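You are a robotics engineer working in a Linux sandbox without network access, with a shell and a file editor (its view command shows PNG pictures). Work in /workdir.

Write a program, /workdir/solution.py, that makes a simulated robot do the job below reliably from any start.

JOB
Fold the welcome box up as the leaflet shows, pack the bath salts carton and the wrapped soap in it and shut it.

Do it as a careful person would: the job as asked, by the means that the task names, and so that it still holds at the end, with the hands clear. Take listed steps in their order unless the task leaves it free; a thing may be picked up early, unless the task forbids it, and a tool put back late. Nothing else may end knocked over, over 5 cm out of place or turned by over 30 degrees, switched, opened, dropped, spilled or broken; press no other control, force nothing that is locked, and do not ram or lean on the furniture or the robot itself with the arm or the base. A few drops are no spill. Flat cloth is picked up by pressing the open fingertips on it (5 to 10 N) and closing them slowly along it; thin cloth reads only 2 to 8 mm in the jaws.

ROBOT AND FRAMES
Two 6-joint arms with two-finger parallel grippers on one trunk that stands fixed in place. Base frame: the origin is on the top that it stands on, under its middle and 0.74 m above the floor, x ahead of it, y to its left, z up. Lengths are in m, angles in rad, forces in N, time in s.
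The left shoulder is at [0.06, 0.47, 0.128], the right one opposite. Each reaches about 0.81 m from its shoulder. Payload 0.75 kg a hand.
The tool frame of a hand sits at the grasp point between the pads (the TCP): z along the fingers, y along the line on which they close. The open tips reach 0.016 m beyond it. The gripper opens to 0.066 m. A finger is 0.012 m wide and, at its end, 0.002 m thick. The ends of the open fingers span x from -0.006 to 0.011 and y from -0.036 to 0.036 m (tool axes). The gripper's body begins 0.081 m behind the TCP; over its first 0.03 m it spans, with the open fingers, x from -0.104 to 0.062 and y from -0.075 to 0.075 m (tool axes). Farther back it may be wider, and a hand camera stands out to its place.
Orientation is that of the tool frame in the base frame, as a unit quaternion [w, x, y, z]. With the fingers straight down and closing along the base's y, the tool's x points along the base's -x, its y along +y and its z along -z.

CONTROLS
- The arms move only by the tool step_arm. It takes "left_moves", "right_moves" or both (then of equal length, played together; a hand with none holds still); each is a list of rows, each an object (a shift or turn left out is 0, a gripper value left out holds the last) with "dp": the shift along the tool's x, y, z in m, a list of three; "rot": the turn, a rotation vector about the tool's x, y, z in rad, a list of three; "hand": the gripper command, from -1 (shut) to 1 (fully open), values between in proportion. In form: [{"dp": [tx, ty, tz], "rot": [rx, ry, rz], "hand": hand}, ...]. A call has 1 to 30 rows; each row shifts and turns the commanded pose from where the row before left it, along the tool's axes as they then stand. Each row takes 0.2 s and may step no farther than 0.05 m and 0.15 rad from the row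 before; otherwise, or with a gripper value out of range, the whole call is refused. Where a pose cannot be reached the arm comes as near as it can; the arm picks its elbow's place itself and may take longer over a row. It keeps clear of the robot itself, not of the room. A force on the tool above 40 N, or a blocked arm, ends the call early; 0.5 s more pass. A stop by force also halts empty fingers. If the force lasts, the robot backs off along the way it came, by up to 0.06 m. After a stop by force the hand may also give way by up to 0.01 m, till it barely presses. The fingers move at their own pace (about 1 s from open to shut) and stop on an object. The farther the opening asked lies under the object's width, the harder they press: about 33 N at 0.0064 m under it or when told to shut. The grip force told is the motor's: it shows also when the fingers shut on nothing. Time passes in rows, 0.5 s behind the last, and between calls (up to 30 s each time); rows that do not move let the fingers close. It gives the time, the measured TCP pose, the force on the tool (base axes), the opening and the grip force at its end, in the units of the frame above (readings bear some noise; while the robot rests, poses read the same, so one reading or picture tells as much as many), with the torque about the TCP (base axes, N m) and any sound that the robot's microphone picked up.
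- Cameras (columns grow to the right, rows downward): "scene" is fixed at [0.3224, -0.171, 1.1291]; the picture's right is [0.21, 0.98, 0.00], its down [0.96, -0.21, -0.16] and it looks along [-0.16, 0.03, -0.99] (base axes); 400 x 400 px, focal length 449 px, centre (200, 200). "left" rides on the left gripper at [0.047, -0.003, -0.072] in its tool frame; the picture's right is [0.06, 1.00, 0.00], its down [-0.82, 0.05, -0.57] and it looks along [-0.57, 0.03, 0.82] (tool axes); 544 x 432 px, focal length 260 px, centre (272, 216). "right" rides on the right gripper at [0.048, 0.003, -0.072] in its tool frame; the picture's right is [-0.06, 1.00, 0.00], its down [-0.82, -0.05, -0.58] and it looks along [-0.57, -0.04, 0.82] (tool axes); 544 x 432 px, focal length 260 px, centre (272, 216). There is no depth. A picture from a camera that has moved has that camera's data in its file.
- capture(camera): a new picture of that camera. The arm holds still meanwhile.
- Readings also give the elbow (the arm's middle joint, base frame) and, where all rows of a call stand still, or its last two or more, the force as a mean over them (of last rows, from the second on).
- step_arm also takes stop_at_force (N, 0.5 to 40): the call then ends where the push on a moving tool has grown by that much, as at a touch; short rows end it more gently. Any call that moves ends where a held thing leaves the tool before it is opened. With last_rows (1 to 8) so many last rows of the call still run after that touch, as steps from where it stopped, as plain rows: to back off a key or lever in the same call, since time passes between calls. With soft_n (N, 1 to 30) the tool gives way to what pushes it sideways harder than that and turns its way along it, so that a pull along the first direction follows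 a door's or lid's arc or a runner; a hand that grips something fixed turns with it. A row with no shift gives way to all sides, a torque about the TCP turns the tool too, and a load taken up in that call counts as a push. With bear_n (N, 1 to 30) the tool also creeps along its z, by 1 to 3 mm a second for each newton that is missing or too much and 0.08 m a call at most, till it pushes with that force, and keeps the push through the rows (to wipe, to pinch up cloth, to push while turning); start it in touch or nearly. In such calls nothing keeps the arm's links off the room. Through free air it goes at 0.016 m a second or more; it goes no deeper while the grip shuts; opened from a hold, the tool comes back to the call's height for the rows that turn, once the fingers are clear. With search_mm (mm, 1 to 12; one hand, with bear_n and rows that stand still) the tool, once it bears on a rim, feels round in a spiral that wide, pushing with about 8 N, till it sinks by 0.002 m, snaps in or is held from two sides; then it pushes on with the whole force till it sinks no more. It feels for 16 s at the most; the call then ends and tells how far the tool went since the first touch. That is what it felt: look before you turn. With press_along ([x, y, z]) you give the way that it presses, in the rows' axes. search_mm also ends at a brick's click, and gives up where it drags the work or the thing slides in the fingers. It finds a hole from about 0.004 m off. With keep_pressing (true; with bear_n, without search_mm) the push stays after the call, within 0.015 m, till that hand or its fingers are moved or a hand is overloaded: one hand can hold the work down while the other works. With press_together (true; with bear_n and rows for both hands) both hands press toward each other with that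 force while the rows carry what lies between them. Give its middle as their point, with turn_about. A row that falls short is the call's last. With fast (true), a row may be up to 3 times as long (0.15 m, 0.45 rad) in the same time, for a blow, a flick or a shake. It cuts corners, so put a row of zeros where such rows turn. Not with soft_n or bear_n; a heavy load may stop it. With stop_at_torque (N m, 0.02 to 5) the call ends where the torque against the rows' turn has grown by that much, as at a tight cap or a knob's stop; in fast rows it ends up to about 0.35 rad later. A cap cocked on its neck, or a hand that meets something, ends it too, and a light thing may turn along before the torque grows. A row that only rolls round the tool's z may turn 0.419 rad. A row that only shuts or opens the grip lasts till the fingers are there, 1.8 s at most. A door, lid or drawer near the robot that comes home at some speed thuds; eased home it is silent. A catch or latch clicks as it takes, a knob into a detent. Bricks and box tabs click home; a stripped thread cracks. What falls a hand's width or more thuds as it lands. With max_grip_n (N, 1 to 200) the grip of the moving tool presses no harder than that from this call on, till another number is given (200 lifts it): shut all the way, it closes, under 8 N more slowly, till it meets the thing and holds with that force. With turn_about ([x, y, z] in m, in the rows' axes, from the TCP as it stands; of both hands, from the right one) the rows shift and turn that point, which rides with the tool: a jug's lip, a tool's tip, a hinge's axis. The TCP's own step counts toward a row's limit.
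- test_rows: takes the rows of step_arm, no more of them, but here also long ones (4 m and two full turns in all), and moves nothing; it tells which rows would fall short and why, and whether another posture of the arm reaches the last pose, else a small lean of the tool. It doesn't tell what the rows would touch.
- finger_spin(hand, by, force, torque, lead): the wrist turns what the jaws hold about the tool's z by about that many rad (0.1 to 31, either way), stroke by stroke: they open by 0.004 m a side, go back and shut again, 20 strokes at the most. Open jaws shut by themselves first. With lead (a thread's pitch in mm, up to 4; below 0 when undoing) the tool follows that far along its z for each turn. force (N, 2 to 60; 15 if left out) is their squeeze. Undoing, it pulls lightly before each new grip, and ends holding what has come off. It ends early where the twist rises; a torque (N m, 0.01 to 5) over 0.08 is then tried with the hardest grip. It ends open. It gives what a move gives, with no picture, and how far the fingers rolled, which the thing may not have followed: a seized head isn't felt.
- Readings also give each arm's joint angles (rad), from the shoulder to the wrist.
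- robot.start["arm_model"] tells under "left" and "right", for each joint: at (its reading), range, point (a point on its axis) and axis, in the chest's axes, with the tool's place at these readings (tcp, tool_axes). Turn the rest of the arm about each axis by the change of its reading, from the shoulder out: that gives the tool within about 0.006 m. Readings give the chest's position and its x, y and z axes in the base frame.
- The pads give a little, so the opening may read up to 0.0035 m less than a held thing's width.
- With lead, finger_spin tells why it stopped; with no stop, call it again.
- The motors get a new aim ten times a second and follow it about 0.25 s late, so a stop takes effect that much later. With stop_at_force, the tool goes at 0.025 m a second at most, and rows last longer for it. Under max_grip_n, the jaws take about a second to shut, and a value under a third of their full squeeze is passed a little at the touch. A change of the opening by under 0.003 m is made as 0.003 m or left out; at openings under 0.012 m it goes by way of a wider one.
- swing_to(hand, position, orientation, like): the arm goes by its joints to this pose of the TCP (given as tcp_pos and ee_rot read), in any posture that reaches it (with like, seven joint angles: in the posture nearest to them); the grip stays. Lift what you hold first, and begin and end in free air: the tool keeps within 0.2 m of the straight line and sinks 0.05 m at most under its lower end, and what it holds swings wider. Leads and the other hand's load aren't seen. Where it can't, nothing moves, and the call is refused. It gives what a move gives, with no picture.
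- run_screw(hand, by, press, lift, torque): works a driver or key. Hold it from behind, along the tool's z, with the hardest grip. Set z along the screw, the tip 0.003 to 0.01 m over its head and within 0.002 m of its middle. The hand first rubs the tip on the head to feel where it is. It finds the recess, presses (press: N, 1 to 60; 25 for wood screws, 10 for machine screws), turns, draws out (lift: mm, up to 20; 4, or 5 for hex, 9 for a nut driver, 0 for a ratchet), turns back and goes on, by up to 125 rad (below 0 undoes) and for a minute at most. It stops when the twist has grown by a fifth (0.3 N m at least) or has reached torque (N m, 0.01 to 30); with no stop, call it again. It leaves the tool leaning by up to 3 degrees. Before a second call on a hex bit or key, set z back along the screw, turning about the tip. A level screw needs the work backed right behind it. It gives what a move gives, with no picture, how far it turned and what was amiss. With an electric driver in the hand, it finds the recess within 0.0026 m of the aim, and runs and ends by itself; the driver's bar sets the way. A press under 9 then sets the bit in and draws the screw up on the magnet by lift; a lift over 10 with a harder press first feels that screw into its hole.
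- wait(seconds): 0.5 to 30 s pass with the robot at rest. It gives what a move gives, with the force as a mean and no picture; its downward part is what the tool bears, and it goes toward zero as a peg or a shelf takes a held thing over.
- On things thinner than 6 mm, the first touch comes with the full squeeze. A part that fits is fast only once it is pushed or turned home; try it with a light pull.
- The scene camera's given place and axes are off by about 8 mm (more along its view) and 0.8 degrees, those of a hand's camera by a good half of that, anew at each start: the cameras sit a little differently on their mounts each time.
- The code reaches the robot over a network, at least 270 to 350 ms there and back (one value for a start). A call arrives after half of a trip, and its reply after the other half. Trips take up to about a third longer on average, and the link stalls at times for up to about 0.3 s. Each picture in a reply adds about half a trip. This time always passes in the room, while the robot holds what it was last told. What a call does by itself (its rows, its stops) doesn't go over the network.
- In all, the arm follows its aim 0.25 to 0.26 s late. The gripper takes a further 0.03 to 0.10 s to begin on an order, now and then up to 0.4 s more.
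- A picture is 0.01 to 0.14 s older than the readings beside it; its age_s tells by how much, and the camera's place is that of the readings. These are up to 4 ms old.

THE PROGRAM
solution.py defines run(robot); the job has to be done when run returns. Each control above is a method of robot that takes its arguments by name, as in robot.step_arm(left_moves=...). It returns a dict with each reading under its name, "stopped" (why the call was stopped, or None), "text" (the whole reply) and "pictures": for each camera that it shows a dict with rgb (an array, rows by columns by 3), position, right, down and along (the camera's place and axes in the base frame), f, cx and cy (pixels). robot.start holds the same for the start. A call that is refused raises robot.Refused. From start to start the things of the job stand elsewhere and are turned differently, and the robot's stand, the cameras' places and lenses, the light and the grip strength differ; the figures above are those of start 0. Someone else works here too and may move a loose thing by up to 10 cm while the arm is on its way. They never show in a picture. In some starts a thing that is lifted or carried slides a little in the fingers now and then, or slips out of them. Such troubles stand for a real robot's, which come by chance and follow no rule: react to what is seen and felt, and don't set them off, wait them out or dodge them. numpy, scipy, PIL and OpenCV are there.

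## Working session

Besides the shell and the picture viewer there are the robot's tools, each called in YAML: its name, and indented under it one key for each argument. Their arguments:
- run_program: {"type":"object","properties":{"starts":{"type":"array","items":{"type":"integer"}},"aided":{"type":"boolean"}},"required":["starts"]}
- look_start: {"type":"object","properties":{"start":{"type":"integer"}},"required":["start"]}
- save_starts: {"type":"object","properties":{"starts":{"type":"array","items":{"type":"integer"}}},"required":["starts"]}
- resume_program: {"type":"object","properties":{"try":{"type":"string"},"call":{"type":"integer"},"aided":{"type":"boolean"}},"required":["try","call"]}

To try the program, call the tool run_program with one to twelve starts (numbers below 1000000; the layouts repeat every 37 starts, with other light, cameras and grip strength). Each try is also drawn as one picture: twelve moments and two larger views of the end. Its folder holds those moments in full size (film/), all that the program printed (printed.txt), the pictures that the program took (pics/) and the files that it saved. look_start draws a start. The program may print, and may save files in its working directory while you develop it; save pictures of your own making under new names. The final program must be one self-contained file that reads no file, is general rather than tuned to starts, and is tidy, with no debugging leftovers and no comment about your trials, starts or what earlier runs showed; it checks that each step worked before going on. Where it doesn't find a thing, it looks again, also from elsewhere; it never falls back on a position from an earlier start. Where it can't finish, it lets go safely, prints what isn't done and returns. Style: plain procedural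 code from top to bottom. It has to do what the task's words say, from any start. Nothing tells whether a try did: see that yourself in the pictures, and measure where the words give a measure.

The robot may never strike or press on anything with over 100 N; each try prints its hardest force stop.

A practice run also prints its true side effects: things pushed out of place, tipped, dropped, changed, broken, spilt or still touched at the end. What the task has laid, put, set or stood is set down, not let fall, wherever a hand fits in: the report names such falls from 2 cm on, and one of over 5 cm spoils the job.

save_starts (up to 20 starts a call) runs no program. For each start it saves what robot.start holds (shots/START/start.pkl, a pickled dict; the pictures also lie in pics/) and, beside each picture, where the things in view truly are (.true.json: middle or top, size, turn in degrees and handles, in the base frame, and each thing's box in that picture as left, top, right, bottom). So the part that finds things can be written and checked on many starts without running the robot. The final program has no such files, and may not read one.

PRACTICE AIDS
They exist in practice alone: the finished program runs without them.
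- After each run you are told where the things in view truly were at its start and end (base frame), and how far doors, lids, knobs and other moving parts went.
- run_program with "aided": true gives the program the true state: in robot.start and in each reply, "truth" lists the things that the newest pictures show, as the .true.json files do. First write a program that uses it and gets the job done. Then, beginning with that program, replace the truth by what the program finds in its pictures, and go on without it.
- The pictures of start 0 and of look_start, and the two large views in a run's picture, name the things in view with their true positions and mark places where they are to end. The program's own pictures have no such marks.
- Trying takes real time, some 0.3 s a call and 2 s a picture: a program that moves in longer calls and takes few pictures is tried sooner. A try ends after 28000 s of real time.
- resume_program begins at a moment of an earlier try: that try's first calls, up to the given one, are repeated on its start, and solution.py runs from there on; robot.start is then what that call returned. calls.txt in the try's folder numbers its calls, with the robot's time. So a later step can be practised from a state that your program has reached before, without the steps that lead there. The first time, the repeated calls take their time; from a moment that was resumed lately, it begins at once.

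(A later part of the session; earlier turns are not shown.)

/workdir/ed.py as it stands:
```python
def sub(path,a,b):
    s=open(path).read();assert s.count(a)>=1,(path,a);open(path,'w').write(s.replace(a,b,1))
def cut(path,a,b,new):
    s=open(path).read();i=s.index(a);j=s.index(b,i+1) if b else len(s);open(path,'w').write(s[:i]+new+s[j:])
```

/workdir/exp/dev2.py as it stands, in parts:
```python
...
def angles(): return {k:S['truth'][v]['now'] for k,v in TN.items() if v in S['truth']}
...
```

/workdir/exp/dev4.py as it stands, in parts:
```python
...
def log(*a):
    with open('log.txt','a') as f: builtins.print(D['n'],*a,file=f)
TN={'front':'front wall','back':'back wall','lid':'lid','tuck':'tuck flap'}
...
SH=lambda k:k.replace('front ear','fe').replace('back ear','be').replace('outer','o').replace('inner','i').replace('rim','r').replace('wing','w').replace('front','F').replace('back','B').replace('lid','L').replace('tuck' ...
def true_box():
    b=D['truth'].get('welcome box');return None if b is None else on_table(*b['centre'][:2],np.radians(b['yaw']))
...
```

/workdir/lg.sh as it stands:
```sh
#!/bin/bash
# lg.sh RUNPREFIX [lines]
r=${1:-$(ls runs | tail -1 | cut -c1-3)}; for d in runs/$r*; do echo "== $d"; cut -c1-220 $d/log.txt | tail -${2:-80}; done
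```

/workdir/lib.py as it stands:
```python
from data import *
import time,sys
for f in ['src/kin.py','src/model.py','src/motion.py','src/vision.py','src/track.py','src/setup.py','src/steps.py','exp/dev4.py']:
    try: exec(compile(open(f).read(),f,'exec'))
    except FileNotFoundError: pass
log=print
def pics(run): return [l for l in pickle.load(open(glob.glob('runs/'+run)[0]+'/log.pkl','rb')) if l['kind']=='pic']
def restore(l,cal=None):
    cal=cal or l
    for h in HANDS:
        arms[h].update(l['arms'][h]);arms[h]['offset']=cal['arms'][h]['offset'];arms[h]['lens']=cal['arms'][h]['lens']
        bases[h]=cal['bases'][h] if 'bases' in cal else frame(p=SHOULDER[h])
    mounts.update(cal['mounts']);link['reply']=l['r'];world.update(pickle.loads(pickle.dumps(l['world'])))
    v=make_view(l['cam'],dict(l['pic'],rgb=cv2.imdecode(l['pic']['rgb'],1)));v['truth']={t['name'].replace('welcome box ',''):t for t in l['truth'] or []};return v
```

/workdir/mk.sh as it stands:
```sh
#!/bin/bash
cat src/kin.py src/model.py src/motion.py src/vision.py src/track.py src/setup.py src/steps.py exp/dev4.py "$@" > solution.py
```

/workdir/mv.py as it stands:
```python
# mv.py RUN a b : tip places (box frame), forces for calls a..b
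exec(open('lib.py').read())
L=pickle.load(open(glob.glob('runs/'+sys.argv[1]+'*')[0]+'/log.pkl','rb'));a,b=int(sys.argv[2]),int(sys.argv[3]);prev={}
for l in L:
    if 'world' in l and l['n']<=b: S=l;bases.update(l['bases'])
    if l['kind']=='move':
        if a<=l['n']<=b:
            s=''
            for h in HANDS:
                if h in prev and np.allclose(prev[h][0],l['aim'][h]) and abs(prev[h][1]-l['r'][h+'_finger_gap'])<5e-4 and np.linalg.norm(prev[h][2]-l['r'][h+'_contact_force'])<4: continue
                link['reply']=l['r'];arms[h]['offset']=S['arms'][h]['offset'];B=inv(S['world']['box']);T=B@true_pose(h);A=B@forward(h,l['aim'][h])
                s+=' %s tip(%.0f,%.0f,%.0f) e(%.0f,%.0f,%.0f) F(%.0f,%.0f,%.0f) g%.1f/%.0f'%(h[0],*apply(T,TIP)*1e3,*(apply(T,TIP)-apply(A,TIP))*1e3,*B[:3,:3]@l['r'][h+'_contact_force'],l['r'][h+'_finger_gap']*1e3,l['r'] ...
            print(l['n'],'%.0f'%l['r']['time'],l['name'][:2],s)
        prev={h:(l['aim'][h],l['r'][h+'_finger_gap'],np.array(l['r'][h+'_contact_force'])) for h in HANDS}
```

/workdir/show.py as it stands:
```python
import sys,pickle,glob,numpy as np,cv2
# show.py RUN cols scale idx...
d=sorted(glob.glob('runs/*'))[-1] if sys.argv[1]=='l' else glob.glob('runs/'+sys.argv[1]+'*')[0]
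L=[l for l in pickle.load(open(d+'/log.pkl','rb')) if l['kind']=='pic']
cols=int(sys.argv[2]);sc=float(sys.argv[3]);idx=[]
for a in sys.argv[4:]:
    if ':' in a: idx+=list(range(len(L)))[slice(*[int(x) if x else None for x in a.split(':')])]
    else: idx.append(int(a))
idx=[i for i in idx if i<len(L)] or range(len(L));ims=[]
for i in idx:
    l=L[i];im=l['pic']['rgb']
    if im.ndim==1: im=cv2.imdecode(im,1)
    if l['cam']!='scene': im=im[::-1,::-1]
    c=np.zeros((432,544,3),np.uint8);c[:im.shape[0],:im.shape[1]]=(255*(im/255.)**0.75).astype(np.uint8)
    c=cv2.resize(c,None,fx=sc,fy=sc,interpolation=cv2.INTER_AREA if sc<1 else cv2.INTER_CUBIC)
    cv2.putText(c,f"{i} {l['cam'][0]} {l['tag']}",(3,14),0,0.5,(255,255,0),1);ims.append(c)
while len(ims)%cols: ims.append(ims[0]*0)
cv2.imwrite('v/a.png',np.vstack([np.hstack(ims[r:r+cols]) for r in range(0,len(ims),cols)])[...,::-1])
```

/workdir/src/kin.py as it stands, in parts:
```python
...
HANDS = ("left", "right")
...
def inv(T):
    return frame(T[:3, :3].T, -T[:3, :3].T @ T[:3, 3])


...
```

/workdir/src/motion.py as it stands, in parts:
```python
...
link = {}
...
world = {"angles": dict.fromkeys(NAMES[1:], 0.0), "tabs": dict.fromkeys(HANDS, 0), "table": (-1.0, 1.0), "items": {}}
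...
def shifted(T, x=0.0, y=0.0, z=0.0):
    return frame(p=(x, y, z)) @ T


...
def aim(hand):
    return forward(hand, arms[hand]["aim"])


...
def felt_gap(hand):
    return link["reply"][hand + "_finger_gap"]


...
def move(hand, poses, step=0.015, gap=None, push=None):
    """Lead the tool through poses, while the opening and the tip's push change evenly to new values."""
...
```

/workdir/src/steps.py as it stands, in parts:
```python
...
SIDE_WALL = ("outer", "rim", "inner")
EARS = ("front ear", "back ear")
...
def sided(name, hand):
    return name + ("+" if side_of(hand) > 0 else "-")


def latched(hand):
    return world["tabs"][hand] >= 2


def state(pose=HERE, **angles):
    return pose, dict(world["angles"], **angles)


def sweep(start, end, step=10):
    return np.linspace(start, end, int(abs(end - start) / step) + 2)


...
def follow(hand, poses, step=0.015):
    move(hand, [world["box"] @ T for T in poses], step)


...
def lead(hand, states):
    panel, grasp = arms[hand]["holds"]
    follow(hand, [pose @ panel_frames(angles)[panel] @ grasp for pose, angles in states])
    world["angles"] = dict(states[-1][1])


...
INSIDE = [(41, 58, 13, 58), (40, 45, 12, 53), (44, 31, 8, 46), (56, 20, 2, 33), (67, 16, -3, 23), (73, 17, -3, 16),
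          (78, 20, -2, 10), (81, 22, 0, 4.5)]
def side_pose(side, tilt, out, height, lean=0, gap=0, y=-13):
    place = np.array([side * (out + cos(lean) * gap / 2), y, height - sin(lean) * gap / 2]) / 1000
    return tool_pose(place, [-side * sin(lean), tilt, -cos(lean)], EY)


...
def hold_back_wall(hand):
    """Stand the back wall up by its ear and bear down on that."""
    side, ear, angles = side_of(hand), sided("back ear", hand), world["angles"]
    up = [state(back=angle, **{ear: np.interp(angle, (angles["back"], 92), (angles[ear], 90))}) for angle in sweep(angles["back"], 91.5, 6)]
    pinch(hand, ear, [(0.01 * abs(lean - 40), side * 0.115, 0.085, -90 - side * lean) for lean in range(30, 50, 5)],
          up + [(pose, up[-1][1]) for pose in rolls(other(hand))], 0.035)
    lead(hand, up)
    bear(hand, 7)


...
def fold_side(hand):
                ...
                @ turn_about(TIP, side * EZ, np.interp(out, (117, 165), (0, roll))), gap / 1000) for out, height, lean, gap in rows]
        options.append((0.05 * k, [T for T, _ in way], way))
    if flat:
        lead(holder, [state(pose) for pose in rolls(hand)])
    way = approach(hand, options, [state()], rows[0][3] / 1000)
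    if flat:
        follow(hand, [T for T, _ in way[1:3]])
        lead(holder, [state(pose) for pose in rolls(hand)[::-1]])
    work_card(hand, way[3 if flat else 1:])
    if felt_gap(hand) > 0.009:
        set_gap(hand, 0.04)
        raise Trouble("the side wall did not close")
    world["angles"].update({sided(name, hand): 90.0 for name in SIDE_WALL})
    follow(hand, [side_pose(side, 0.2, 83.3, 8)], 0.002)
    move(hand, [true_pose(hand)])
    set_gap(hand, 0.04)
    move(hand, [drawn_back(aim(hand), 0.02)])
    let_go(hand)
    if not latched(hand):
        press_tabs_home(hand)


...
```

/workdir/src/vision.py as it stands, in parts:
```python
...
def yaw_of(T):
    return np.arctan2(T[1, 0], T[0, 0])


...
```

```bash
cd /workdir && cat exp/h1.py; cat rs.py; python3 rs.py 060_start13 16; python3 show.py 060_start13 3 0.75 51 52 53 101 102 103
```

```text
def peek(tag,keys,cams=('left','right','scene')):
    D['tag']=tag;n=D['n']
    for c in cams: link['robot'].capture(camera=c)
    log('   ',tag,*['%s=%.0f'%(SH(k),D['truth'][TN[k]]['now']) for k in keys if TN[k] in D['truth'] and D['truth'][TN[k]]['n']>n],'gap',*['%.1f/%.0f'%(felt_gap(h)*1000,link['reply'][h+'_grasp_force']) for h in HANDS])
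_wc=work_card
def work_card(hand,way):
    for k,w in enumerate(way):
        _wc(hand,[w])
        if not all(map(latched,HANDS)) and len(way)-k<=7: peek('row%d'%k,[sided(n,hand) for n in SIDE_WALL],(hand,))
# rs.py RUNGLOB step -> exp/state.py ; prints the call to resume at
import sys,pickle,glob,zlib,base64
d=glob.glob('runs/'+sys.argv[1]+'*')[0];L=[l for l in pickle.load(open(d+'/log.pkl','rb')) if l['kind']=='step'];S=L[int(sys.argv[2])]
open('exp/state.py','w').write('\nSTATE=%r\n'%base64.b64encode(zlib.compress(pickle.dumps(S))));print(d,S['tag'],'call',S['n'])
runs/060_start13 side wall+ call 489
```

View /workdir/v/a.png

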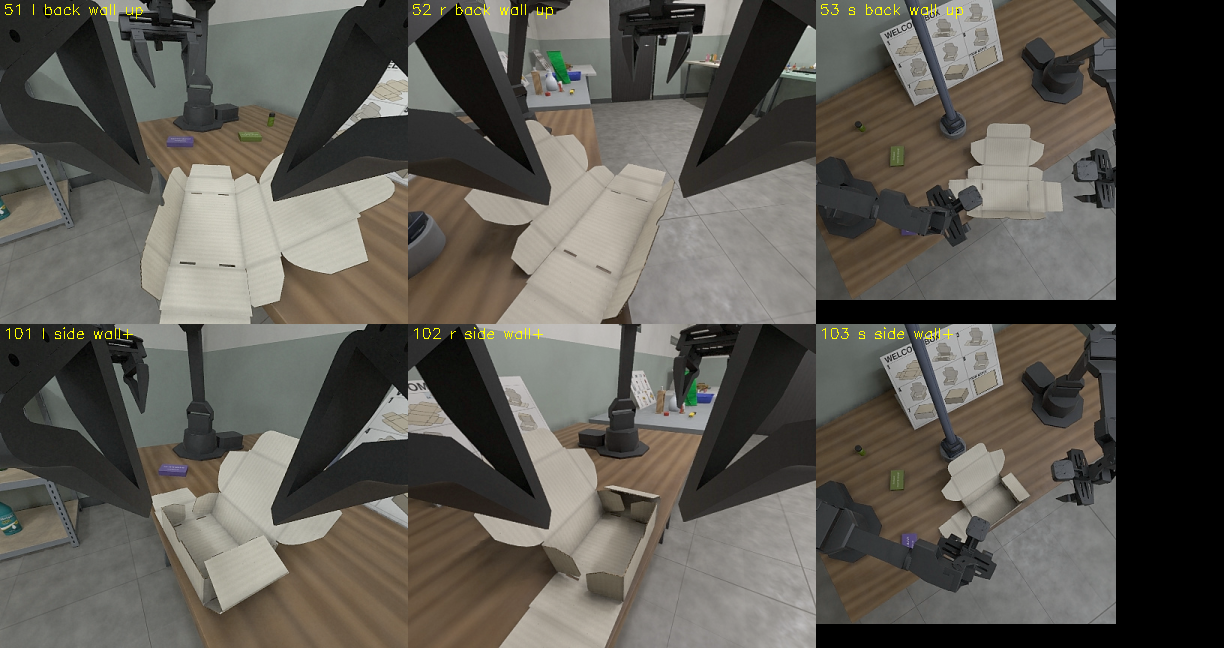

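```bash
cd /workdir && cat > exp/h2.py <<'EOF'

def peek(tag,keys,cams=('left','right','scene')):
    D['tag']=tag;n=D['n']
    for c in cams: link['robot'].capture(camera=c)
    B=true_box();E=inv(world['box'])@D['OFF']@B
    log('   ',tag,*['%s=%.0f'%(SH(k),D['truth'][TN[k]]['now']) for k in keys if TN[k] in D['truth'] and D['truth'][TN[k]]['n']>n],'gap',*['%.1f/%.0f'%(felt_gap(h)*1000,link['reply'][h+'_grasp_force']) for h in HANDS],'box(%.0f,%.0f,%.0f)'%(*E[:2,3]*1000,np.degrees(yaw_of(E))),'p%d'%D['pics'])
_wc=work_card
def work_card(hand,way):
    for k,w in enumerate(way):
        _wc(hand,[w])
        if not all(map(latched,HANDS)) and k>=3: peek('row%d'%k,[sided(n,hand) for n in SIDE_WALL+EARS]+['front','back'],HANDS)
STOP=lambda s,tries:tries[s[0]]>=1
EOF
./mk.sh exp/state.py exp/h2.py
```

```text
(no output)
```

resume_program:
  try: "060_start13"
  call: 489
  aided: true

```text
start 13: the program ran to its end; ended at 972 s after 100 calls; force stops 0; side effects: none; picture: runs/061_start13/film.png
truly, at the start (base frame, m): welcome box middle [0.163, 0.022, 0.001], turned 56.0 degrees; bath salts carton middle [0.217, -0.2, 0.009], turned -29.0 degrees; welcome box inside top [0.16, 0.024, 0.002], turned 56.0 degrees; wrapped soap middle [0.106, -0.209, 0.01], turned 151.0 degrees; welcome box front wall middle [0.233, -0.026, 0.001], turned to 0.0 degrees (shut 90.0, open 0.0); welcome box right front ear middle [0.293, 0.064, 0.001], turned to -0.0 degrees (shut 90.0, open 0.0); welcome box left front ear middle [0.171, -0.114, 0.001], turned to -0.0 degrees (shut 90.0, open 0.0); welcome box right outer wall middle [0.228, 0.116, 0.001], turned to -0.0 degrees (shut 90.0, open 0.0); welcome box right wall top middle [0.245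, 0.142, 0.001], turned to -0.0 degrees (shut 90.0, open 0.0); welcome box right inner wall middle [0.262, 0.167, 0.001], turned to -0.0 degrees (shut 90.0, open 0.0); welcome box left outer wall middle [0.099, -0.073, 0.001], turned to -0.0 degrees (shut 90.0, open 0.0); welcome box back wall middle [0.093, 0.069, 0.001], turned to -0.0 degrees (shut 90.0, open 0.0); welcome box left wall top middle [0.081, -0.098, 0.001], turned to -0.0 degrees (shut 90.0, open 0.0); welcome box left inner wall middle [0.064, -0.123, 0.001], turned to -0.0 degrees (shut 90.0, open 0.0); welcome box left back ear middle [0.034, -0.021, 0.001], turned to 0.0 degrees (shut 90.0, open 0.0); welcome box lid middle [0.025, 0.116, 0.001], turned to 0.0 degrees (shut 90.0, open 0.0)
truly, at the end (base frame, m): welcome box middle [0.264, 0.002, 0.001], turned 92.0 degrees; bath salts carton middle [0.22, -0.32, 0.009], turned -31.0 degrees; welcome box inside top [0.26, 0.002, 0.002], turned 92.0 degrees; wrapped soap middle [-0.014, -0.239, 0.009], turned 150.0 degrees; welcome box right inner wall middle [0.26, 0.1, 0.061], turned to 68.6 degrees (shut 90.0, open 0.0); welcome box right wall top middle [0.259, 0.125, 0.047], turned to 36.7 degrees (shut 90.0, open 0.0); welcome box left front ear middle [0.299, -0.083, 0.028], turned to 82.6 degrees (shut 90.0, open 0.0); welcome box right front ear middle [0.292, 0.088, 0.028], turned to 86.9 degrees (shut 90.0, open 0.0); welcome box right outer wall middle [0.26, 0.106, 0.023], turned to 49.5 degrees (shut 90.0, open 0.0); welcome box left lid wing middle [0.16, -0.101, 0.101], turned to 0.5 degrees (shut 90.0, open 0.0); welcome box right lid wing middle [0.153, 0.096, 0.101], turned to 0.6 degrees (shut 90.0, open 0.0); welcome box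 left inner wall middle [0.271, -0.173, 0.004], turned to -0.1 degrees (shut 90.0, open 0.0); welcome box left wall top middle [0.27, -0.143, 0.003], turned to 0.6 degrees (shut 90.0, open 0.0); welcome box left back ear middle [0.226, -0.084, 0.035], turned to 88.4 degrees (shut 90.0, open 0.0); welcome box right back ear middle [0.219, 0.085, 0.035], turned to 87.9 degrees (shut 90.0, open 0.0); welcome box left outer wall middle [0.268, -0.112, 0.002], turned to 1.6 degrees (shut 90.0, open 0.0)
truly, parts that move: welcome box front wall turns from 90 (shut) to 0 (open) degrees: 0 at the start, -17 to 151.7 on the way, 89.5 at the end; welcome box right front ear turns from 90 (shut) to 0 (open) degrees: -0 at the start, -25.5 to 145.9 on the way, 86.9 at the end; welcome box left front ear turns from 90 (shut) to 0 (open) degrees: -0 at the start, -25.5 to 146.8 on the way, 82.6 at the end; welcome box right outer wall turns from 90 (shut) to 0 (open) degrees: -0 at the start, -1.5 to 90.4 on the way, 49.5 at the end; welcome box right wall top turns from 90 (shut) to 0 (open) degrees: -0 at the start, -0 to 69.2 on the way, 36.7 at the end; welcome box right inner wall turns from 90 (shut) to 0 (open) degrees: -0 at the start, -0.3 to 116.3 on the way, 68.6 at the end; welcome box left outer wall turns from 90 (shut) to 0 (open) degrees: -0 at the start, -0.5 to 15 on the way, 1.6 at the end; welcome box back wall turns from 90 (shut) to 0 (open) degrees: -0 at the start, -0 to 137.4 on the way, 70.9 at the end
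```

```bash
cd /workdir && ./lg.sh 061 70
```

```text
== runs/061_start13
490 #0 side wall+ left t=853 cpu=1 p0
515     row3 o+=78 r+=5 i+=4 fe+=89 be+=89 B=92 gap 2.1/0 0.7/33 box(1,-0,2) p4
518     row4 o+=88 r+=4 i+=4 fe+=89 be+=90 B=92 gap 28.3/0 0.7/33 box(1,-0,2) p6
521     row5 o+=90 r+=8 i+=7 fe+=90 be+=90 B=92 gap 54.6/0 0.7/33 box(1,-0,2) p8
524     row6 o+=90 r+=18 i+=14 fe+=90 be+=90 B=92 gap 54.6/0 0.7/33 box(1,-0,2) p10
527     row7 o+=90 r+=40 i+=13 fe+=90 be+=90 B=92 gap 54.6/0 0.7/32 box(1,-0,2) p12
530     row8 o+=90 r+=62 i+=12 fe+=90 be+=90 F=89 B=92 gap 57.4/0 0.7/33 box(1,-0,2) p14
533     row9 o+=90 r+=69 i+=24 fe+=90 be+=90 F=89 B=92 gap 57.4/0 0.7/33 box(1,-0,2) p16
536     row10 o+=90 r+=69 i+=40 fe+=90 be+=90 F=89 B=92 gap 53.2/0 0.7/33 box(1,-0,2) p18
539     row11 o+=90 r+=68 i+=57 fe+=90 be+=90 F=89 B=92 gap 45.8/0 0.7/33 box(1,-0,2) p20
542     row12 o+=90 r+=68 i+=79 fe+=90 be+=90 F=89 B=92 gap 31.5/0 0.7/33 box(1,-0,2) p22
545     row13 o+=90 r+=68 i+=93 fe+=90 be+=90 F=89 B=92 gap 21.7/1 0.7/33 box(0,-1,1) p24
548     row14 o+=90 r+=67 i+=102 fe+=90 be+=90 F=89 B=92 gap 17.1/0 0.7/33 box(0,-1,1) p26
551     row15 o+=90 r+=66 i+=109 fe+=90 be+=90 F=89 B=92 gap 10.1/1 0.7/33 box(0,-1,1) p28
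554     row16 o+=90 r+=64 i+=116 fe+=90 be+=90 F=89 B=92 gap 5.9/8 0.7/32 box(1,-1,1) p30
575   FORCE left [0.3, 0.4, 36.2]
589   look 0.59 (267,-1,91) err(1,0,1) F=89 B=70 L=-15 fe+=88/87 be+=88/88 o+=50/50 r+=26/37 i+=80/69 fe-=82/83 be-=89/88
589 #1 side wall+ left t=970 cpu=5 p33
589 stopped
```

```bash
cd /workdir && python3 - <<'EOF'
from ed import *
sub('src/steps.py','''np.interp(angle, (angles["back"], 92), (angles[ear], 90))}) for angle in sweep(angles["back"], 91.5, 6)]''','''np.interp(angle, (angles["back"], 88), (angles[ear], 90))}) for angle in sweep(angles["back"], 88, 6)]''')
sub('src/steps.py','side * 0.115, 0.085, -90','side * 0.102, 0.086, -90')
EOF
sed -i 's/k>=3: peek/k in (3,8,9,10,12,13,14,15,16): peek/' exp/h2.py; ./mk.sh exp/state.py exp/h2.py
```

```text
(no output)
```

resume_program:
  try: "060_start13"
  call: 489
  aided: true

```text
start 13: the program ran to its end; ended at 950 s after 74 calls; force stops 0; side effects: none; picture: runs/062_start13/film.png
truly, at the start (base frame, m): welcome box middle [0.163, 0.022, 0.001], turned 56.0 degrees; bath salts carton middle [0.217, -0.2, 0.009], turned -29.0 degrees; welcome box inside top [0.16, 0.024, 0.002], turned 56.0 degrees; wrapped soap middle [0.106, -0.209, 0.01], turned 151.0 degrees; welcome box front wall middle [0.233, -0.026, 0.001], turned to 0.0 degrees (shut 90.0, open 0.0); welcome box right front ear middle [0.293, 0.064, 0.001], turned to -0.0 degrees (shut 90.0, open 0.0); welcome box left front ear middle [0.171, -0.114, 0.001], turned to -0.0 degrees (shut 90.0, open 0.0); welcome box right outer wall middle [0.228, 0.116, 0.001], turned to -0.0 degrees (shut 90.0, open 0.0); welcome box right wall top middle [0.245, 0.142, 0.001], turned to -0.0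 degrees (shut 90.0, open 0.0); welcome box right inner wall middle [0.262, 0.167, 0.001], turned to -0.0 degrees (shut 90.0, open 0.0); welcome box left outer wall middle [0.099, -0.073, 0.001], turned to -0.0 degrees (shut 90.0, open 0.0); welcome box back wall middle [0.093, 0.069, 0.001], turned to -0.0 degrees (shut 90.0, open 0.0); welcome box left wall top middle [0.081, -0.098, 0.001], turned to -0.0 degrees (shut 90.0, open 0.0); welcome box left inner wall middle [0.064, -0.123, 0.001], turned to -0.0 degrees (shut 90.0, open 0.0); welcome box left back ear middle [0.034, -0.021, 0.001], turned to 0.0 degrees (shut 90.0, open 0.0); welcome box lid middle [0.025, 0.116, 0.001], turned to 0.0 degrees (shut 90.0, open 0.0)
truly, at the end (base frame, m): welcome box middle [0.217, 0.017, 0.001], turned 119.0 degrees; bath salts carton middle [0.22, -0.32, 0.009], turned -31.0 degrees; welcome box inside top [0.214, 0.015, 0.002], turned 119.0 degrees; wrapped soap middle [-0.014, -0.239, 0.009], turned 150.0 degrees; welcome box left lid wing middle [0.184, -0.115, 0.108], turned to 0.5 degrees (shut 90.0, open 0.0); welcome box tuck flap middle [0.111, -0.043, 0.181], turned to -0.3 degrees (shut 90.0, open 0.0); welcome box right lid wing middle [0.088, 0.058, 0.108], turned to 0.6 degrees (shut 90.0, open 0.0); welcome box lid middle [0.136, -0.028, 0.107], turned to -4.5 degrees (shut 90.0, open 0.0); welcome box right front ear middle [0.211, 0.112, 0.034], turned to 82.4 degrees (shut 90.0, open 0.0); welcome box left back ear middle [0.226, -0.083, 0.034], turned to 70.6 degrees (shut 90.0, open 0.0); welcome box right inner wall middle [0.132, 0.17, 0.001], turned to -0.0 degrees (shut 90.0, open 0.0); welcome box right wall top middle [0.146, 0.144, 0.001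], turned to 0.6 degrees (shut 90.0, open 0.0); welcome box left inner wall middle [0.303, -0.136, 0.002], turned to -0.1 degrees (shut 90.0, open 0.0); welcome box right back ear middle [0.141, 0.071, 0.034], turned to 87.6 degrees (shut 90.0, open 0.0); welcome box right outer wall middle [0.161, 0.117, 0.001], turned to 0.0 degrees (shut 90.0, open 0.0); welcome box left wall top middle [0.288, -0.11, 0.002], turned to 0.6 degrees (shut 90.0, open 0.0)
truly, parts that move: welcome box front wall turns from 90 (shut) to 0 (open) degrees: 0 at the start, 0 to 90 on the way, 72.5 at the end; welcome box right front ear turns from 90 (shut) to 0 (open) degrees: -0 at the start, -0 to 82.6 on the way, 82.4 at the end; welcome box left front ear turns from 90 (shut) to 0 (open) degrees: -0 at the start, -0 to 83.4 on the way, 83.2 at the end; welcome box right outer wall turns from 90 (shut) to 0 (open) degrees: -0 at the start, -0 to -0 on the way, 0 at the end; welcome box right wall top turns from 90 (shut) to 0 (open) degrees: -0 at the start, -0 to 0.7 on the way, 0.6 at the end; welcome box right inner wall turns from 90 (shut) to 0 (open) degrees: -0 at the start, -0 to -0 on the way, -0 at the end; welcome box left outer wall turns from 90 (shut) to 0 (open) degrees: -0 at the start, -0 to 13.9 on the way, 0.7 at the end; welcome box back wall turns from 90 (shut) to 0 (open) degrees: -0 at the start, -0 to 89.6 on the way, 73 at the end
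side wall+: the side wall did not close
```

```bash
cd /workdir && ./lg.sh 062 70
```

```text
== runs/062_start13
490 #0 side wall+ left t=853 cpu=1 p0
515     row3 o+=0 fe+=82 be+=88 F=90 B=89 gap 2.4/0 0.7/33 box(13,29,19) p4
522     row8 o+=0 fe+=82 be+=88 F=90 B=89 gap 57.7/0 0.7/33 box(13,29,19) p6
525     row9 o+=0 fe+=82 be+=88 F=90 B=89 gap 57.7/0 0.7/33 box(13,29,19) p8
528     row10 o+=0 fe+=82 be+=88 F=88 B=89 gap 52.8/0 0.7/33 box(14,29,19) p10
530   FORCE left [-1.1, 2.2, 17.1]
532     row12 o+=0 fe+=82 be+=88 F=81 B=89 gap 35.3/8 0.7/33 box(14,32,21) p12
533   FORCE left [-1.0, -3.0, 16.8]
535     row13 o+=0 fe+=82 be+=88 F=82 B=89 gap 29.0/19 0.7/33 box(15,35,23) p14
538     row14 o+=0 fe+=82 be+=88 F=77 B=90 gap 26.2/33 0.7/33 box(15,40,27) p16
541     row15 o+=0 fe+=82 be+=88 F=75 B=89 gap 25.5/32 0.7/33 box(16,44,29) p18
544     row16 o+=0 fe+=82 be+=88 F=72 B=89 gap 24.1/29 0.7/34 box(16,46,31) p20
545   PRINT side wall+: the side wall did not close do_job fold_side 
563   look 0.59 (221,15,118) err(1,-1,1) F=74 B=74 L=-6/-4 fe+=82/82 be+=89/88 o+=3/0 r+=-6/1 i+=1/-0 fe-=83 be-=70/71
563 #1 box between the arms t=949 cpu=15 p26
563 stopped
```

```bash
cd /workdir && python3 - <<'EOF'
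from ed import *
sub('src/steps.py','''np.interp(angle, (angles["back"], 88), (angles[ear], 90))}) for angle in sweep(angles["back"], 88, 6)]''','''np.interp(angle, (angles["back"], 92), (angles[ear], 90))}) for angle in sweep(angles["back"], 91.5, 6)]''')
sub('src/steps.py','side * 0.102, 0.086, -90','side * 0.115, 0.085, -90')
sub('src/steps.py','''    follow(hand, [side_pose(side, 0.2, 83.3, 8)], 0.002)
''','''    if not latched(holder):
        move(holder, [shifted(aim(holder), *world["box"][:3, :3] @ [0, 0.003, 0.003])], 0.001, push=np.zeros(3))
        peek('eased',[sided(n,hand) for n in SIDE_WALL]+['front','back'],HANDS)
    follow(hand, [side_pose(side, 0.2, 83.3, 8)], 0.002)
    peek('slid',[sided(n,hand) for n in SIDE_WALL]+['front','back'],HANDS)
''')
EOF
sed -i 's/k in (3,8,9,10,12,13,14,15,16): peek/k in (12,16): peek/' exp/h2.py; ./mk.sh exp/state.py exp/h2.py
```

```text
(no output)
```

resume_program:
  try: "060_start13"
  call: 489
  aided: true

```text
start 13: the program ran to its end; ended at 961 s after 78 calls; force stops 0; side effects: none; picture: runs/063_start13/film.png
truly, at the start (base frame, m): welcome box middle [0.163, 0.022, 0.001], turned 56.0 degrees; bath salts carton middle [0.217, -0.2, 0.009], turned -29.0 degrees; welcome box inside top [0.16, 0.024, 0.002], turned 56.0 degrees; wrapped soap middle [0.106, -0.209, 0.01], turned 151.0 degrees; welcome box front wall middle [0.233, -0.026, 0.001], turned to 0.0 degrees (shut 90.0, open 0.0); welcome box right front ear middle [0.293, 0.064, 0.001], turned to -0.0 degrees (shut 90.0, open 0.0); welcome box left front ear middle [0.171, -0.114, 0.001], turned to -0.0 degrees (shut 90.0, open 0.0); welcome box right outer wall middle [0.228, 0.116, 0.001], turned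 to -0.0 degrees (shut 90.0, open 0.0); welcome box right wall top middle [0.245, 0.142, 0.001], turned to -0.0 degrees (shut 90.0, open 0.0); welcome box right inner wall middle [0.262, 0.167, 0.001], turned to -0.0 degrees (shut 90.0, open 0.0); welcome box left outer wall middle [0.099, -0.073, 0.001], turned to -0.0 degrees (shut 90.0, open 0.0); welcome box back wall middle [0.093, 0.069, 0.001], turned to -0.0 degrees (shut 90.0, open 0.0); welcome box left wall top middle [0.081, -0.098, 0.001], turned to -0.0 degrees (shut 90.0, open 0.0); welcome box left inner wall middle [0.064, -0.123, 0.001], turned to -0.0 degrees (shut 90.0, open 0.0); welcome box left back ear middle [0.034, -0.021, 0.001], turned to 0.0 degrees (shut 90.0, open 0.0); welcome box lid middle [0.025, 0.116, 0.001], turned to 0.0 degrees (shut 90.0, open 0.0)
truly, at the end (base frame, m): welcome box middle [0.259, 0.001, 0.001], turned 93.0 degrees; bath salts carton middle [0.22, -0.32, 0.009], turned -31.0 degrees; welcome box inside top [0.255, 0.001, 0.002], turned 93.0 degrees; wrapped soap middle [-0.014, -0.239, 0.009], turned 150.0 degrees; welcome box right inner wall middle [0.254, 0.098, 0.061], turned to 68.7 degrees (shut 90.0, open 0.0); welcome box right wall top middle [0.253, 0.123, 0.048], turned to 37.2 degrees (shut 90.0, open 0.0); welcome box left front ear middle [0.294, -0.083, 0.028], turned to 83.4 degrees (shut 90.0, open 0.0); welcome box right front ear middle [0.286, 0.088, 0.028], turned to 87.2 degrees (shut 90.0, open 0.0); welcome box right outer wall middle [0.253, 0.105, 0.023], turned to 50.9 degrees (shut 90.0, open 0.0); welcome box left lid wing middle [0.157, -0.102, 0.101], turned to 0.5 degrees (shut 90.0, open 0.0); welcome box left inner wall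 middle [0.267, -0.174, 0.006], turned to -0.1 degrees (shut 90.0, open 0.0); welcome box left wall top middle [0.266, -0.144, 0.004], turned to 0.6 degrees (shut 90.0, open 0.0); welcome box left back ear middle [0.221, -0.085, 0.034], turned to 87.7 degrees (shut 90.0, open 0.0); welcome box right lid wing middle [0.147, 0.095, 0.102], turned to 0.6 degrees (shut 90.0, open 0.0); welcome box left outer wall middle [0.264, -0.113, 0.002], turned to 2.9 degrees (shut 90.0, open 0.0); welcome box right back ear middle [0.213, 0.084, 0.034], turned to 87.9 degrees (shut 90.0, open 0.0)
truly, parts that move: welcome box front wall turns from 90 (shut) to 0 (open) degrees: 0 at the start, 0 to 90.2 on the way, 89.7 at the end; welcome box right front ear turns from 90 (shut) to 0 (open) degrees: -0 at the start, -0 to 90 on the way, 87.2 at the end; welcome box left front ear turns from 90 (shut) to 0 (open) degrees: -0 at the start, -0 to 84 on the way, 83.4 at the end; welcome box right outer wall turns from 90 (shut) to 0 (open) degrees: -0 at the start, -1.6 to 90.4 on the way, 50.9 at the end; welcome box right wall top turns from 90 (shut) to 0 (open) degrees: -0 at the start, -0.1 to 71.5 on the way, 37.2 at the end; welcome box right inner wall turns from 90 (shut) to 0 (open) degrees: -0 at the start, -0.4 to 116.2 on the way, 68.7 at the end; welcome box left outer wall turns from 90 (shut) to 0 (open) degrees: -0 at the start, -0 to 15.1 on the way, 2.9 at the end; welcome box back wall turns from 90 (shut) to 0 (open) degrees: -0 at the start, -0 to 91.8 on the way, 71 at the end
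```

```bash
cd /workdir && ./lg.sh 063 70
```

```text
== runs/063_start13
490 #0 side wall+ left t=853 cpu=0 p0
524     row12 o+=90 r+=68 i+=78 fe+=90 be+=90 F=90 B=92 gap 31.8/2 0.7/33 box(1,-0,2) p4
530     row16 o+=90 r+=64 i+=116 fe+=90 be+=90 F=90 B=92 gap 5.9/7 1.0/33 box(1,-0,2) p6
533     eased o+=90 r+=64 i+=116 F=90 B=92 gap 5.9/7 0.7/33 box(0,3,1) p8
536     slid o+=90 r+=64 i+=116 F=90 B=91 gap 6.3/8 0.7/33 box(-2,3,1) p10
554   FORCE left [-0.1, 0.0, 39.9]
567   look 0.52 (262,-1,92) err(2,0,0) F=90 B=69 L=-14 fe+=88/87 be+=89/88 w+=4/1 o+=90/51 r+=118/37 i+=90/69 fe-=83/83 be-=88/88
567 #1 side wall+ left t=960 cpu=4 p13
567 stopped
```

```bash
cd /workdir && python3 - <<'EOF'
from ed import *
sub('src/steps.py','''        move(holder, [shifted(aim(holder), *world["box"][:3, :3] @ [0, 0.003, 0.003])], 0.001, push=np.zeros(3))
''','''        move(holder, [aim(holder)], push=np.zeros(3))
        lead(holder, [state(back=86)])
''')
EOF
./mk.sh exp/state.py exp/h2.py
```

```text
(no output)
```

resume_program:
  try: "060_start13"
  call: 489
  aided: true

```text
start 13: the program ran to its end; ended at 962 s after 81 calls; force stops 0; side effects: none; picture: runs/064_start13/film.png
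truly, at the start (base frame, m): welcome box middle [0.163, 0.022, 0.001], turned 56.0 degrees; bath salts carton middle [0.217, -0.2, 0.009], turned -29.0 degrees; welcome box inside top [0.16, 0.024, 0.002], turned 56.0 degrees; wrapped soap middle [0.106, -0.209, 0.01], turned 151.0 degrees; welcome box front wall middle [0.233, -0.026, 0.001], turned to 0.0 degrees (shut 90.0, open 0.0); welcome box right front ear middle [0.293, 0.064, 0.001], turned to -0.0 degrees (shut 90.0, open 0.0); welcome box left front ear middle [0.171, -0.114, 0.001], turned to -0.0 degrees (shut 90.0, open 0.0); welcome box right outer wall middle [0.228, 0.116, 0.001], turned to -0.0 degrees (shut 90.0, open 0.0); welcome box right wall top middle [0.245, 0.142, 0.001], turned to -0.0 degrees (shut 90.0, open 0.0); welcome box right inner wall middle [0.262, 0.167, 0.001], turned to -0.0 degrees (shut 90.0, open 0.0); welcome box left outer wall middle [0.099, -0.073, 0.001], turned to -0.0 degrees (shut 90.0, open 0.0); welcome box back wall middle [0.093, 0.069, 0.001], turned to -0.0 degrees (shut 90.0, open 0.0); welcome box left wall top middle [0.081, -0.098, 0.001], turned to -0.0 degrees (shut 90.0, open 0.0); welcome box left inner wall middle [0.064, -0.123, 0.001], turned to -0.0 degrees (shut 90.0, open 0.0); welcome box left back ear middle [0.034, -0.021, 0.001], turned to 0.0 degrees (shut 90.0, open 0.0); welcome box lid middle [0.025, 0.116, 0.001], turned to 0.0 degrees (shut 90.0, open 0.0)
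truly, at the end (base frame, m): welcome box middle [0.264, 0.0, 0.001], turned 91.0 degrees; bath salts carton middle [0.22, -0.32, 0.009], turned -31.0 degrees; welcome box inside top [0.26, 0.0, 0.002], turned 91.0 degrees; wrapped soap middle [-0.014, -0.239, 0.009], turned 150.0 degrees; welcome box right inner wall middle [0.263, 0.098, 0.061], turned to 66.6 degrees (shut 90.0, open 0.0); welcome box right wall top middle [0.262, 0.123, 0.047], turned to 38.9 degrees (shut 90.0, open 0.0); welcome box left front ear middle [0.298, -0.085, 0.028], turned to 83.4 degrees (shut 90.0, open 0.0); welcome box right front ear middle [0.294, 0.086, 0.028], turned to 87.0 degrees (shut 90.0, open 0.0); welcome box right outer wall middle [0.262, 0.105, 0.023], turned to 49.5 degrees (shut 90.0, open 0.0); welcome box left lid wing middle [0.159, -0.101, 0.101], turned to 0.5 degrees (shut 90.0, open 0.0); welcome box right lid wing middle [0.155, 0.097, 0.101], turned to 0.6 degrees (shut 90.0, open 0.0); welcome box left back ear middle [0.225, -0.085, 0.035], turned to 88.4 degrees (shut 90.0, open 0.0); welcome box left wall top middle [0.267, -0.145, 0.001], turned to 0.6 degrees (shut 90.0, open 0.0); welcome box right back ear middle [0.221, 0.084, 0.035], turned to 87.9 degrees (shut 90.0, open 0.0); welcome box left inner wall middle [0.268, -0.175, 0.002], turned to -0.1 degrees (shut 90.0, open 0.0); welcome box left outer wall middle [0.267, -0.114, 0.001], turned to 0.4 degrees (shut 90.0, open 0.0)
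truly, parts that move: welcome box front wall turns from 90 (shut) to 0 (open) degrees: 0 at the start, 0 to 90.2 on the way, 89.6 at the end; welcome box right front ear turns from 90 (shut) to 0 (open) degrees: -0 at the start, -0 to 90 on the way, 87 at the end; welcome box left front ear turns from 90 (shut) to 0 (open) degrees: -0 at the start, -0 to 84.6 on the way, 83.4 at the end; welcome box right outer wall turns from 90 (shut) to 0 (open) degrees: -0 at the start, -0.8 to 90.4 on the way, 49.5 at the end; welcome box right wall top turns from 90 (shut) to 0 (open) degrees: -0 at the start, -0 to 73.3 on the way, 38.9 at the end; welcome box right inner wall turns from 90 (shut) to 0 (open) degrees: -0 at the start, -0.2 to 113.1 on the way, 66.6 at the end; welcome box left outer wall turns from 90 (shut) to 0 (open) degrees: -0 at the start, -0 to 14.9 on the way, 0.4 at the end; welcome box back wall turns from 90 (shut) to 0 (open) degrees: -0 at the start, -0 to 91.8 on the way, 70.9 at the end
```

```bash
cd /workdir && ./lg.sh 064 70
```

```text
== runs/064_start13
490 #0 side wall+ left t=853 cpu=0 p0
524     row12 o+=90 r+=72 i+=73 fe+=90 be+=90 F=90 B=91 gap 33.3/0 0.7/33 box(0,-2,1) p4
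530     row16 o+=90 r+=67 i+=113 fe+=90 be+=90 F=90 B=92 gap 5.9/6 1.0/33 box(-0,-3,-0) p6
534     eased o+=90 r+=67 i+=113 F=90 B=87 gap 5.9/7 0.7/33 box(0,-2,-1) p8
537     slid o+=90 r+=68 i+=112 F=90 B=86 gap 6.3/8 0.7/33 box(-1,-2,-0) p10
557   FORCE left [1.5, -1.1, 38.6]
570   look 0.59 (268,-3,90) err(1,-1,1) F=90 B=70 L=-16 fe+=87/87 be+=88/88 o+=50/50 r+=22/39 i+=83/67 fe-=83/83 be-=89/88
570 #1 side wall+ left t=960 cpu=2 p13
570 stopped
```

```bash
cd /workdir && ls runs/060_start1 && ./lg.sh 060_start1/ 200 | head -1; grep -A9 "side wall" runs/060_start1/log.txt | cut -c1-170 | grep -v "held thing"; grep -A9 "side wall+" runs/060_start2/log.txt | cut -c1-170| grep -v "held thing"; python3 mv.py 060_start2 403 450 | cut -c1-110 | awk 'NR>=5 && NR<=9 || NR>=26'
```

```text
calls.txt
film
film.png
log.pkl
log.txt
pics
printed.txt
solution.py
== runs/060_start1/calls.txt
403 #13 side wall- left t=691 cpu=74 p84
447   ! ['heard: click, click']
465   look 0.58 (207,2,-98) err(-0,0,0) B=87 L=-12 w+=5/1 fe-=90/90 o-=90/90 r-=90/88 i-=90/92
465 #14 side wall+ right t=790 cpu=76 p89
499   ! ['heard: click, click']
499   FORCE right [-3.1, -5.3, 13.3]
515   look 0.57 (206,4,-98) err(-0,0,0) fe+=90/90 be+=90/90 o+=90/90 r+=90/88 i+=90/92
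515 #15 bath salts carton packed bath salts carton t=866 cpu=78 p94
537   look 0.58 (206,4,-98) err(-0,0,0) w+=5/1
537 #16 wrapped soap packed wrapped soap t=902 cpu=80 p99
559   look 0.59 (207,4,-98) err(-0,1,0) w+=5/1
559 #17 wing crease- left t=941 cpu=83 p104
482 #16 side wall+ right t=840 cpu=82 p97
516   ! ['heard: click, click']
532   look 0.54 (192,1,-90) err(-0,0,0) fe+=90/90 be+=90/90 o+=90/90 r+=90/88 i+=90/93
532 #17 bath salts carton packed bath salts carton t=915 cpu=84 p102
555   look 0.57 (192,1,-90) err(-0,0,0)
555 #18 wrapped soap packed wrapped soap t=956 cpu=86 p107
578   look 0.56 (192,3,-90) err(-0,0,1)
578 #19 wing crease- left t=994 cpu=89 p112
607   look 0.57 (192,5,-90) err(0,-0,0) L=-8/-10 w-=78/77
409 724 st  r tip(88,40,39) e(1,0,-1) F(1,-1,3) g0.8/33
410 726 st  r tip(83,23,30) e(-0,-1,1) F(1,-1,3) g0.8/33
411 727 st  r tip(85,24,28) e(2,0,-1) F(0,-0,12) g0.8/33
412 729 st  l tip(-146,-86,219) e(1,-1,4) F(1,-1,-1) g1.3/0
413 730 sw  l tip(-53,-7,180) e(0,-0,0) F(-2,0,0) g1.3/0
430 764 st  l tip(-102,-13,84) e(-0,0,-0) F(-2,-1,-1) g28.1/0
431 765 st  l tip(-104,-13,87) e(1,-0,-1) F(0,1,-2) g54.6/0
432 766 st  l tip(-91,-12,87) e(0,1,1) F(-3,-2,-0) g54.6/0
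433 768 st  l tip(-79,-12,79) e(-0,1,1) F(-3,-2,1) g54.6/0
434 770 st  l tip(-72,-12,66) e(0,1,0) F(-4,-1,0) g57.7/0
435 771 st  l tip(-69,-12,53) e(0,1,2) F(-2,-1,1) g57.7/0
436 772 st  l tip(-67,-11,41) e(-1,2,1) F(-4,-1,2) g53.3/1
437 773 st  l tip(-70,-9,29) e(-4,4,1) F(-10,-1,5) g43.9/4
438 775 st  l tip(-78,-8,20) e(-5,5,1) F(1,1,1) g26.0/2 r tip(86,25,28) e(3,2,-1) F(-0,-1,4) g0.8/33
439 776 st  l tip(-73,-10,22) e(-0,3,2) F(-8,-0,0) g33.8/3
440 778 st  l tip(-76,-12,22) e(2,1,5) F(-0,-0,-0) g22.9/2
441 779 st 
442 781 st  l tip(-79,-12,24) e(2,1,6) F(4,1,-1) g16.4/5
443 783 st  l tip(-82,-12,25) e(1,1,5) F(0,-0,-0) g9.6/0
444 784 st 
445 785 st  l tip(-81,-14,26) e(2,-1,4) F(2,-0,-2) g6.0/7
446 788 st  l tip(-80,-12,18) e(3,1,10) F(-3,-2,11) g6.2/8
447 789 st  l tip(-80,-11,20) e(0,1,2) F(-2,-1,-3) g6.0/8
448 791 st  l tip(-77,-11,24) e(3,2,6) F(0,-1,-3) g40.0/0
449 792 st  l tip(-77,-16,44) e(3,0,6) F(1,0,-2) g40.0/0
450 794 st  l tip(-79,-27,98) e(3,1,7) F(0,0,-2) g40.0/0cut: runs/060_start1/calls.txt/log.txt: Not a directory
```

```bash
cd /workdir && python3 show.py 061_start13 2 1.2 22 23 28 29
```

```text
(no output)
```

View /workdir/v/a.png

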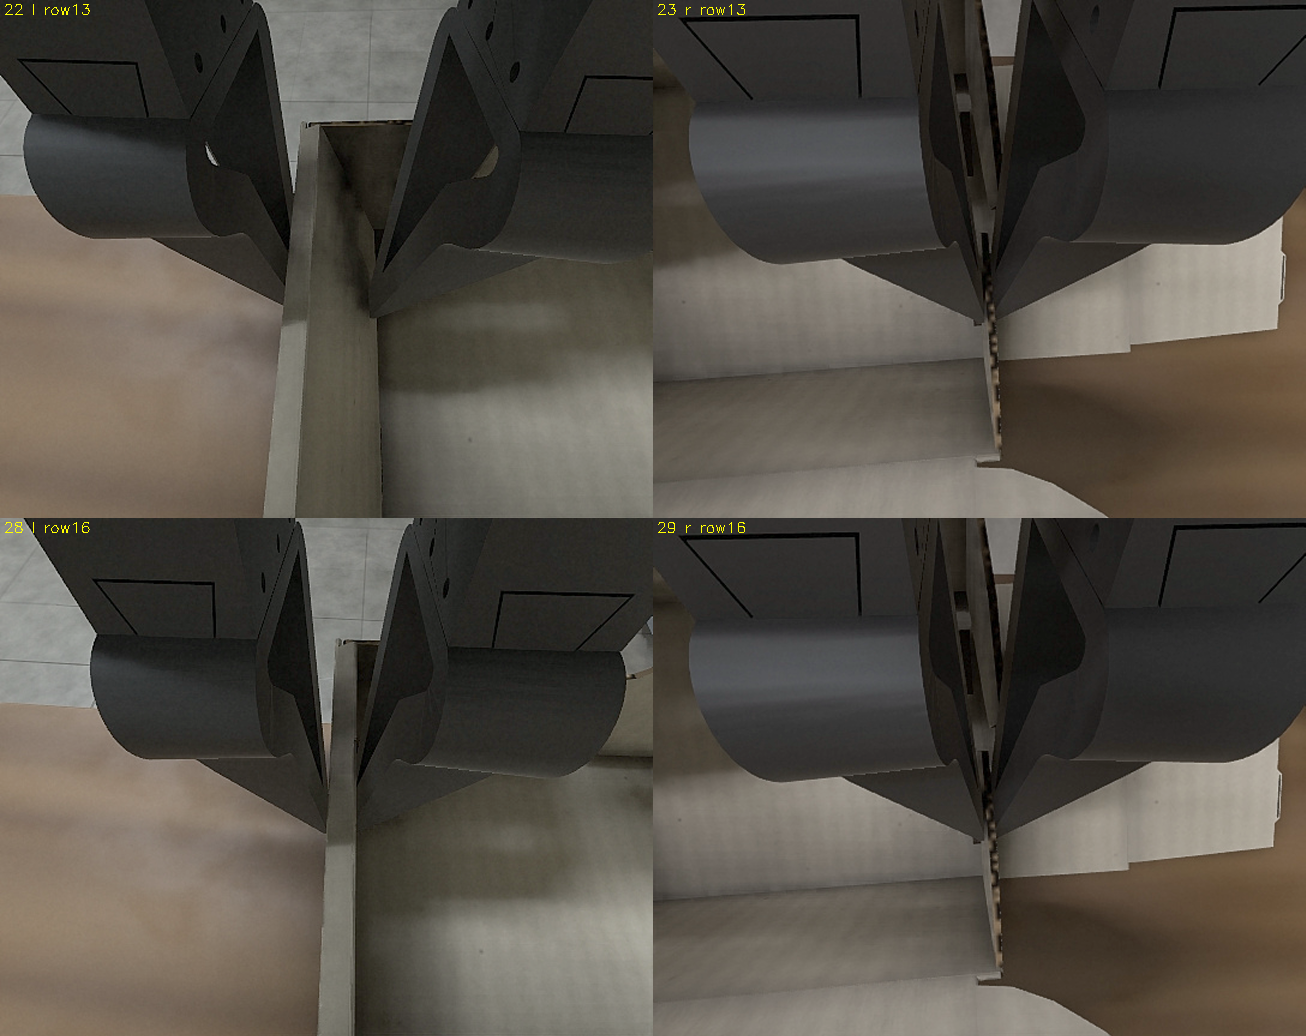

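```bash
cd /workdir && python3 - <<'EOF'
from ed import *
sub('src/steps.py','''    if not latched(holder):
        move(holder, [aim(holder)], push=np.zeros(3))
        lead(holder, [state(back=86)])
        peek('eased',[sided(n,hand) for n in SIDE_WALL]+['front','back'],HANDS)
''','')
sub('src/steps.py','''    work_card(hand, way[3 if flat else 1:])
''','''    work_card(hand, way[3 if flat else 1:-len(INSIDE)])
    if not latched(holder):
        move(holder, [aim(holder)], push=np.zeros(3))
        lead(holder, [state(back=90)])
    work_card(hand, way[-len(INSIDE):])
''')
sub('src/steps.py','sweep(angles["back"], 91.5, 6)]','sweep(angles["back"], 94.5, 6)]')
EOF
sed -i 's/k in (12,16): peek/len(way)==8: peek/' exp/h2.py; ./mk.sh exp/state.py exp/h2.py
```

```text
(no output)
```

resume_program:
  try: "060_start13"
  call: 489
  aided: true

```text
start 13: the program ran to its end; ended at 1437 s after 407 calls; force stops 0; side effects: none; picture: runs/065_start13/film.png
truly, at the start (base frame, m): welcome box middle [0.163, 0.022, 0.001], turned 56.0 degrees; bath salts carton middle [0.217, -0.2, 0.009], turned -29.0 degrees; welcome box inside top [0.16, 0.024, 0.002], turned 56.0 degrees; wrapped soap middle [0.106, -0.209, 0.01], turned 151.0 degrees; welcome box front wall middle [0.233, -0.026, 0.001], turned to 0.0 degrees (shut 90.0, open 0.0); welcome box right front ear middle [0.293, 0.064, 0.001], turned to -0.0 degrees (shut 90.0, open 0.0); welcome box left front ear middle [0.171, -0.114, 0.001], turned to -0.0 degrees (shut 90.0, open 0.0); welcome box right outer wall middle [0.228, 0.116, 0.001], turned to -0.0 degrees (shut 90.0, open 0.0); welcome box right wall top middle [0.245, 0.142, 0.001], turned to -0.0 degrees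 (shut 90.0, open 0.0); welcome box right inner wall middle [0.262, 0.167, 0.001], turned to -0.0 degrees (shut 90.0, open 0.0); welcome box left outer wall middle [0.099, -0.073, 0.001], turned to -0.0 degrees (shut 90.0, open 0.0); welcome box back wall middle [0.093, 0.069, 0.001], turned to -0.0 degrees (shut 90.0, open 0.0); welcome box left wall top middle [0.081, -0.098, 0.001], turned to -0.0 degrees (shut 90.0, open 0.0); welcome box left inner wall middle [0.064, -0.123, 0.001], turned to -0.0 degrees (shut 90.0, open 0.0); welcome box left back ear middle [0.034, -0.021, 0.001], turned to 0.0 degrees (shut 90.0, open 0.0); welcome box lid middle [0.025, 0.116, 0.001], turned to 0.0 degrees (shut 90.0, open 0.0)
truly, at the end (base frame, m): welcome box left wall top middle [0.268, -0.086, 0.058], turned to 87.0 degrees (shut 90.0, open 0.0); welcome box right wall top middle [0.259, 0.081, 0.058], turned to 87.4 degrees (shut 90.0, open 0.0); welcome box left lid wing middle [0.268, -0.076, 0.035], turned to 99.5 degrees (shut 90.0, open 0.0); welcome box right lid wing middle [0.261, 0.071, 0.035], turned to 99.7 degrees (shut 90.0, open 0.0); welcome box left outer wall middle [0.268, -0.088, 0.03], turned to 89.5 degrees (shut 90.0, open 0.0); welcome box right outer wall middle [0.259, 0.083, 0.03], turned to 89.6 degrees (shut 90.0, open 0.0); welcome box left inner wall middle [0.268, -0.083, 0.03], turned to 92.6 degrees (shut 90.0, open 0.0); welcome box right inner wall middle [0.259, 0.079, 0.03], turned to 92.5 degrees (shut 90.0, open 0.0); welcome box lid middle [0.264, -0.002, 0.056], turned to 90.9 degrees (shut 90.0, open 0.0); welcome box front wall middle [0.32, 0.001, 0.029], turned to 89.2 degrees (shut 90.0, open 0.0); welcome box back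 wall middle [0.208, -0.005, 0.03], turned to 91.2 degrees (shut 90.0, open 0.0)
truly, parts that move: welcome box front wall turns from 90 (shut) to 0 (open) degrees: 0 at the start, 0 to 91.3 on the way, 89.2 at the end; welcome box right front ear turns from 90 (shut) to 0 (open) degrees: -0 at the start, -0 to 90 on the way, 89.8 at the end; welcome box left front ear turns from 90 (shut) to 0 (open) degrees: -0 at the start, -0 to 90 on the way, 90 at the end; welcome box right outer wall turns from 90 (shut) to 0 (open) degrees: -0 at the start, -1.6 to 90.4 on the way, 89.6 at the end; welcome box right wall top turns from 90 (shut) to 0 (open) degrees: -0 at the start, -0.1 to 99.4 on the way, 87.4 at the end; welcome box right inner wall turns from 90 (shut) to 0 (open) degrees: -0 at the start, -0.4 to 106.8 on the way, 92.5 at the end; welcome box left outer wall turns from 90 (shut) to 0 (open) degrees: -0 at the start, -0 to 90.5 on the way, 89.5 at the end; welcome box back wall turns from 90 (shut) to 0 (open) degrees: -0 at the start, -0 to 91.7 on the way, 91.2 at the end
```

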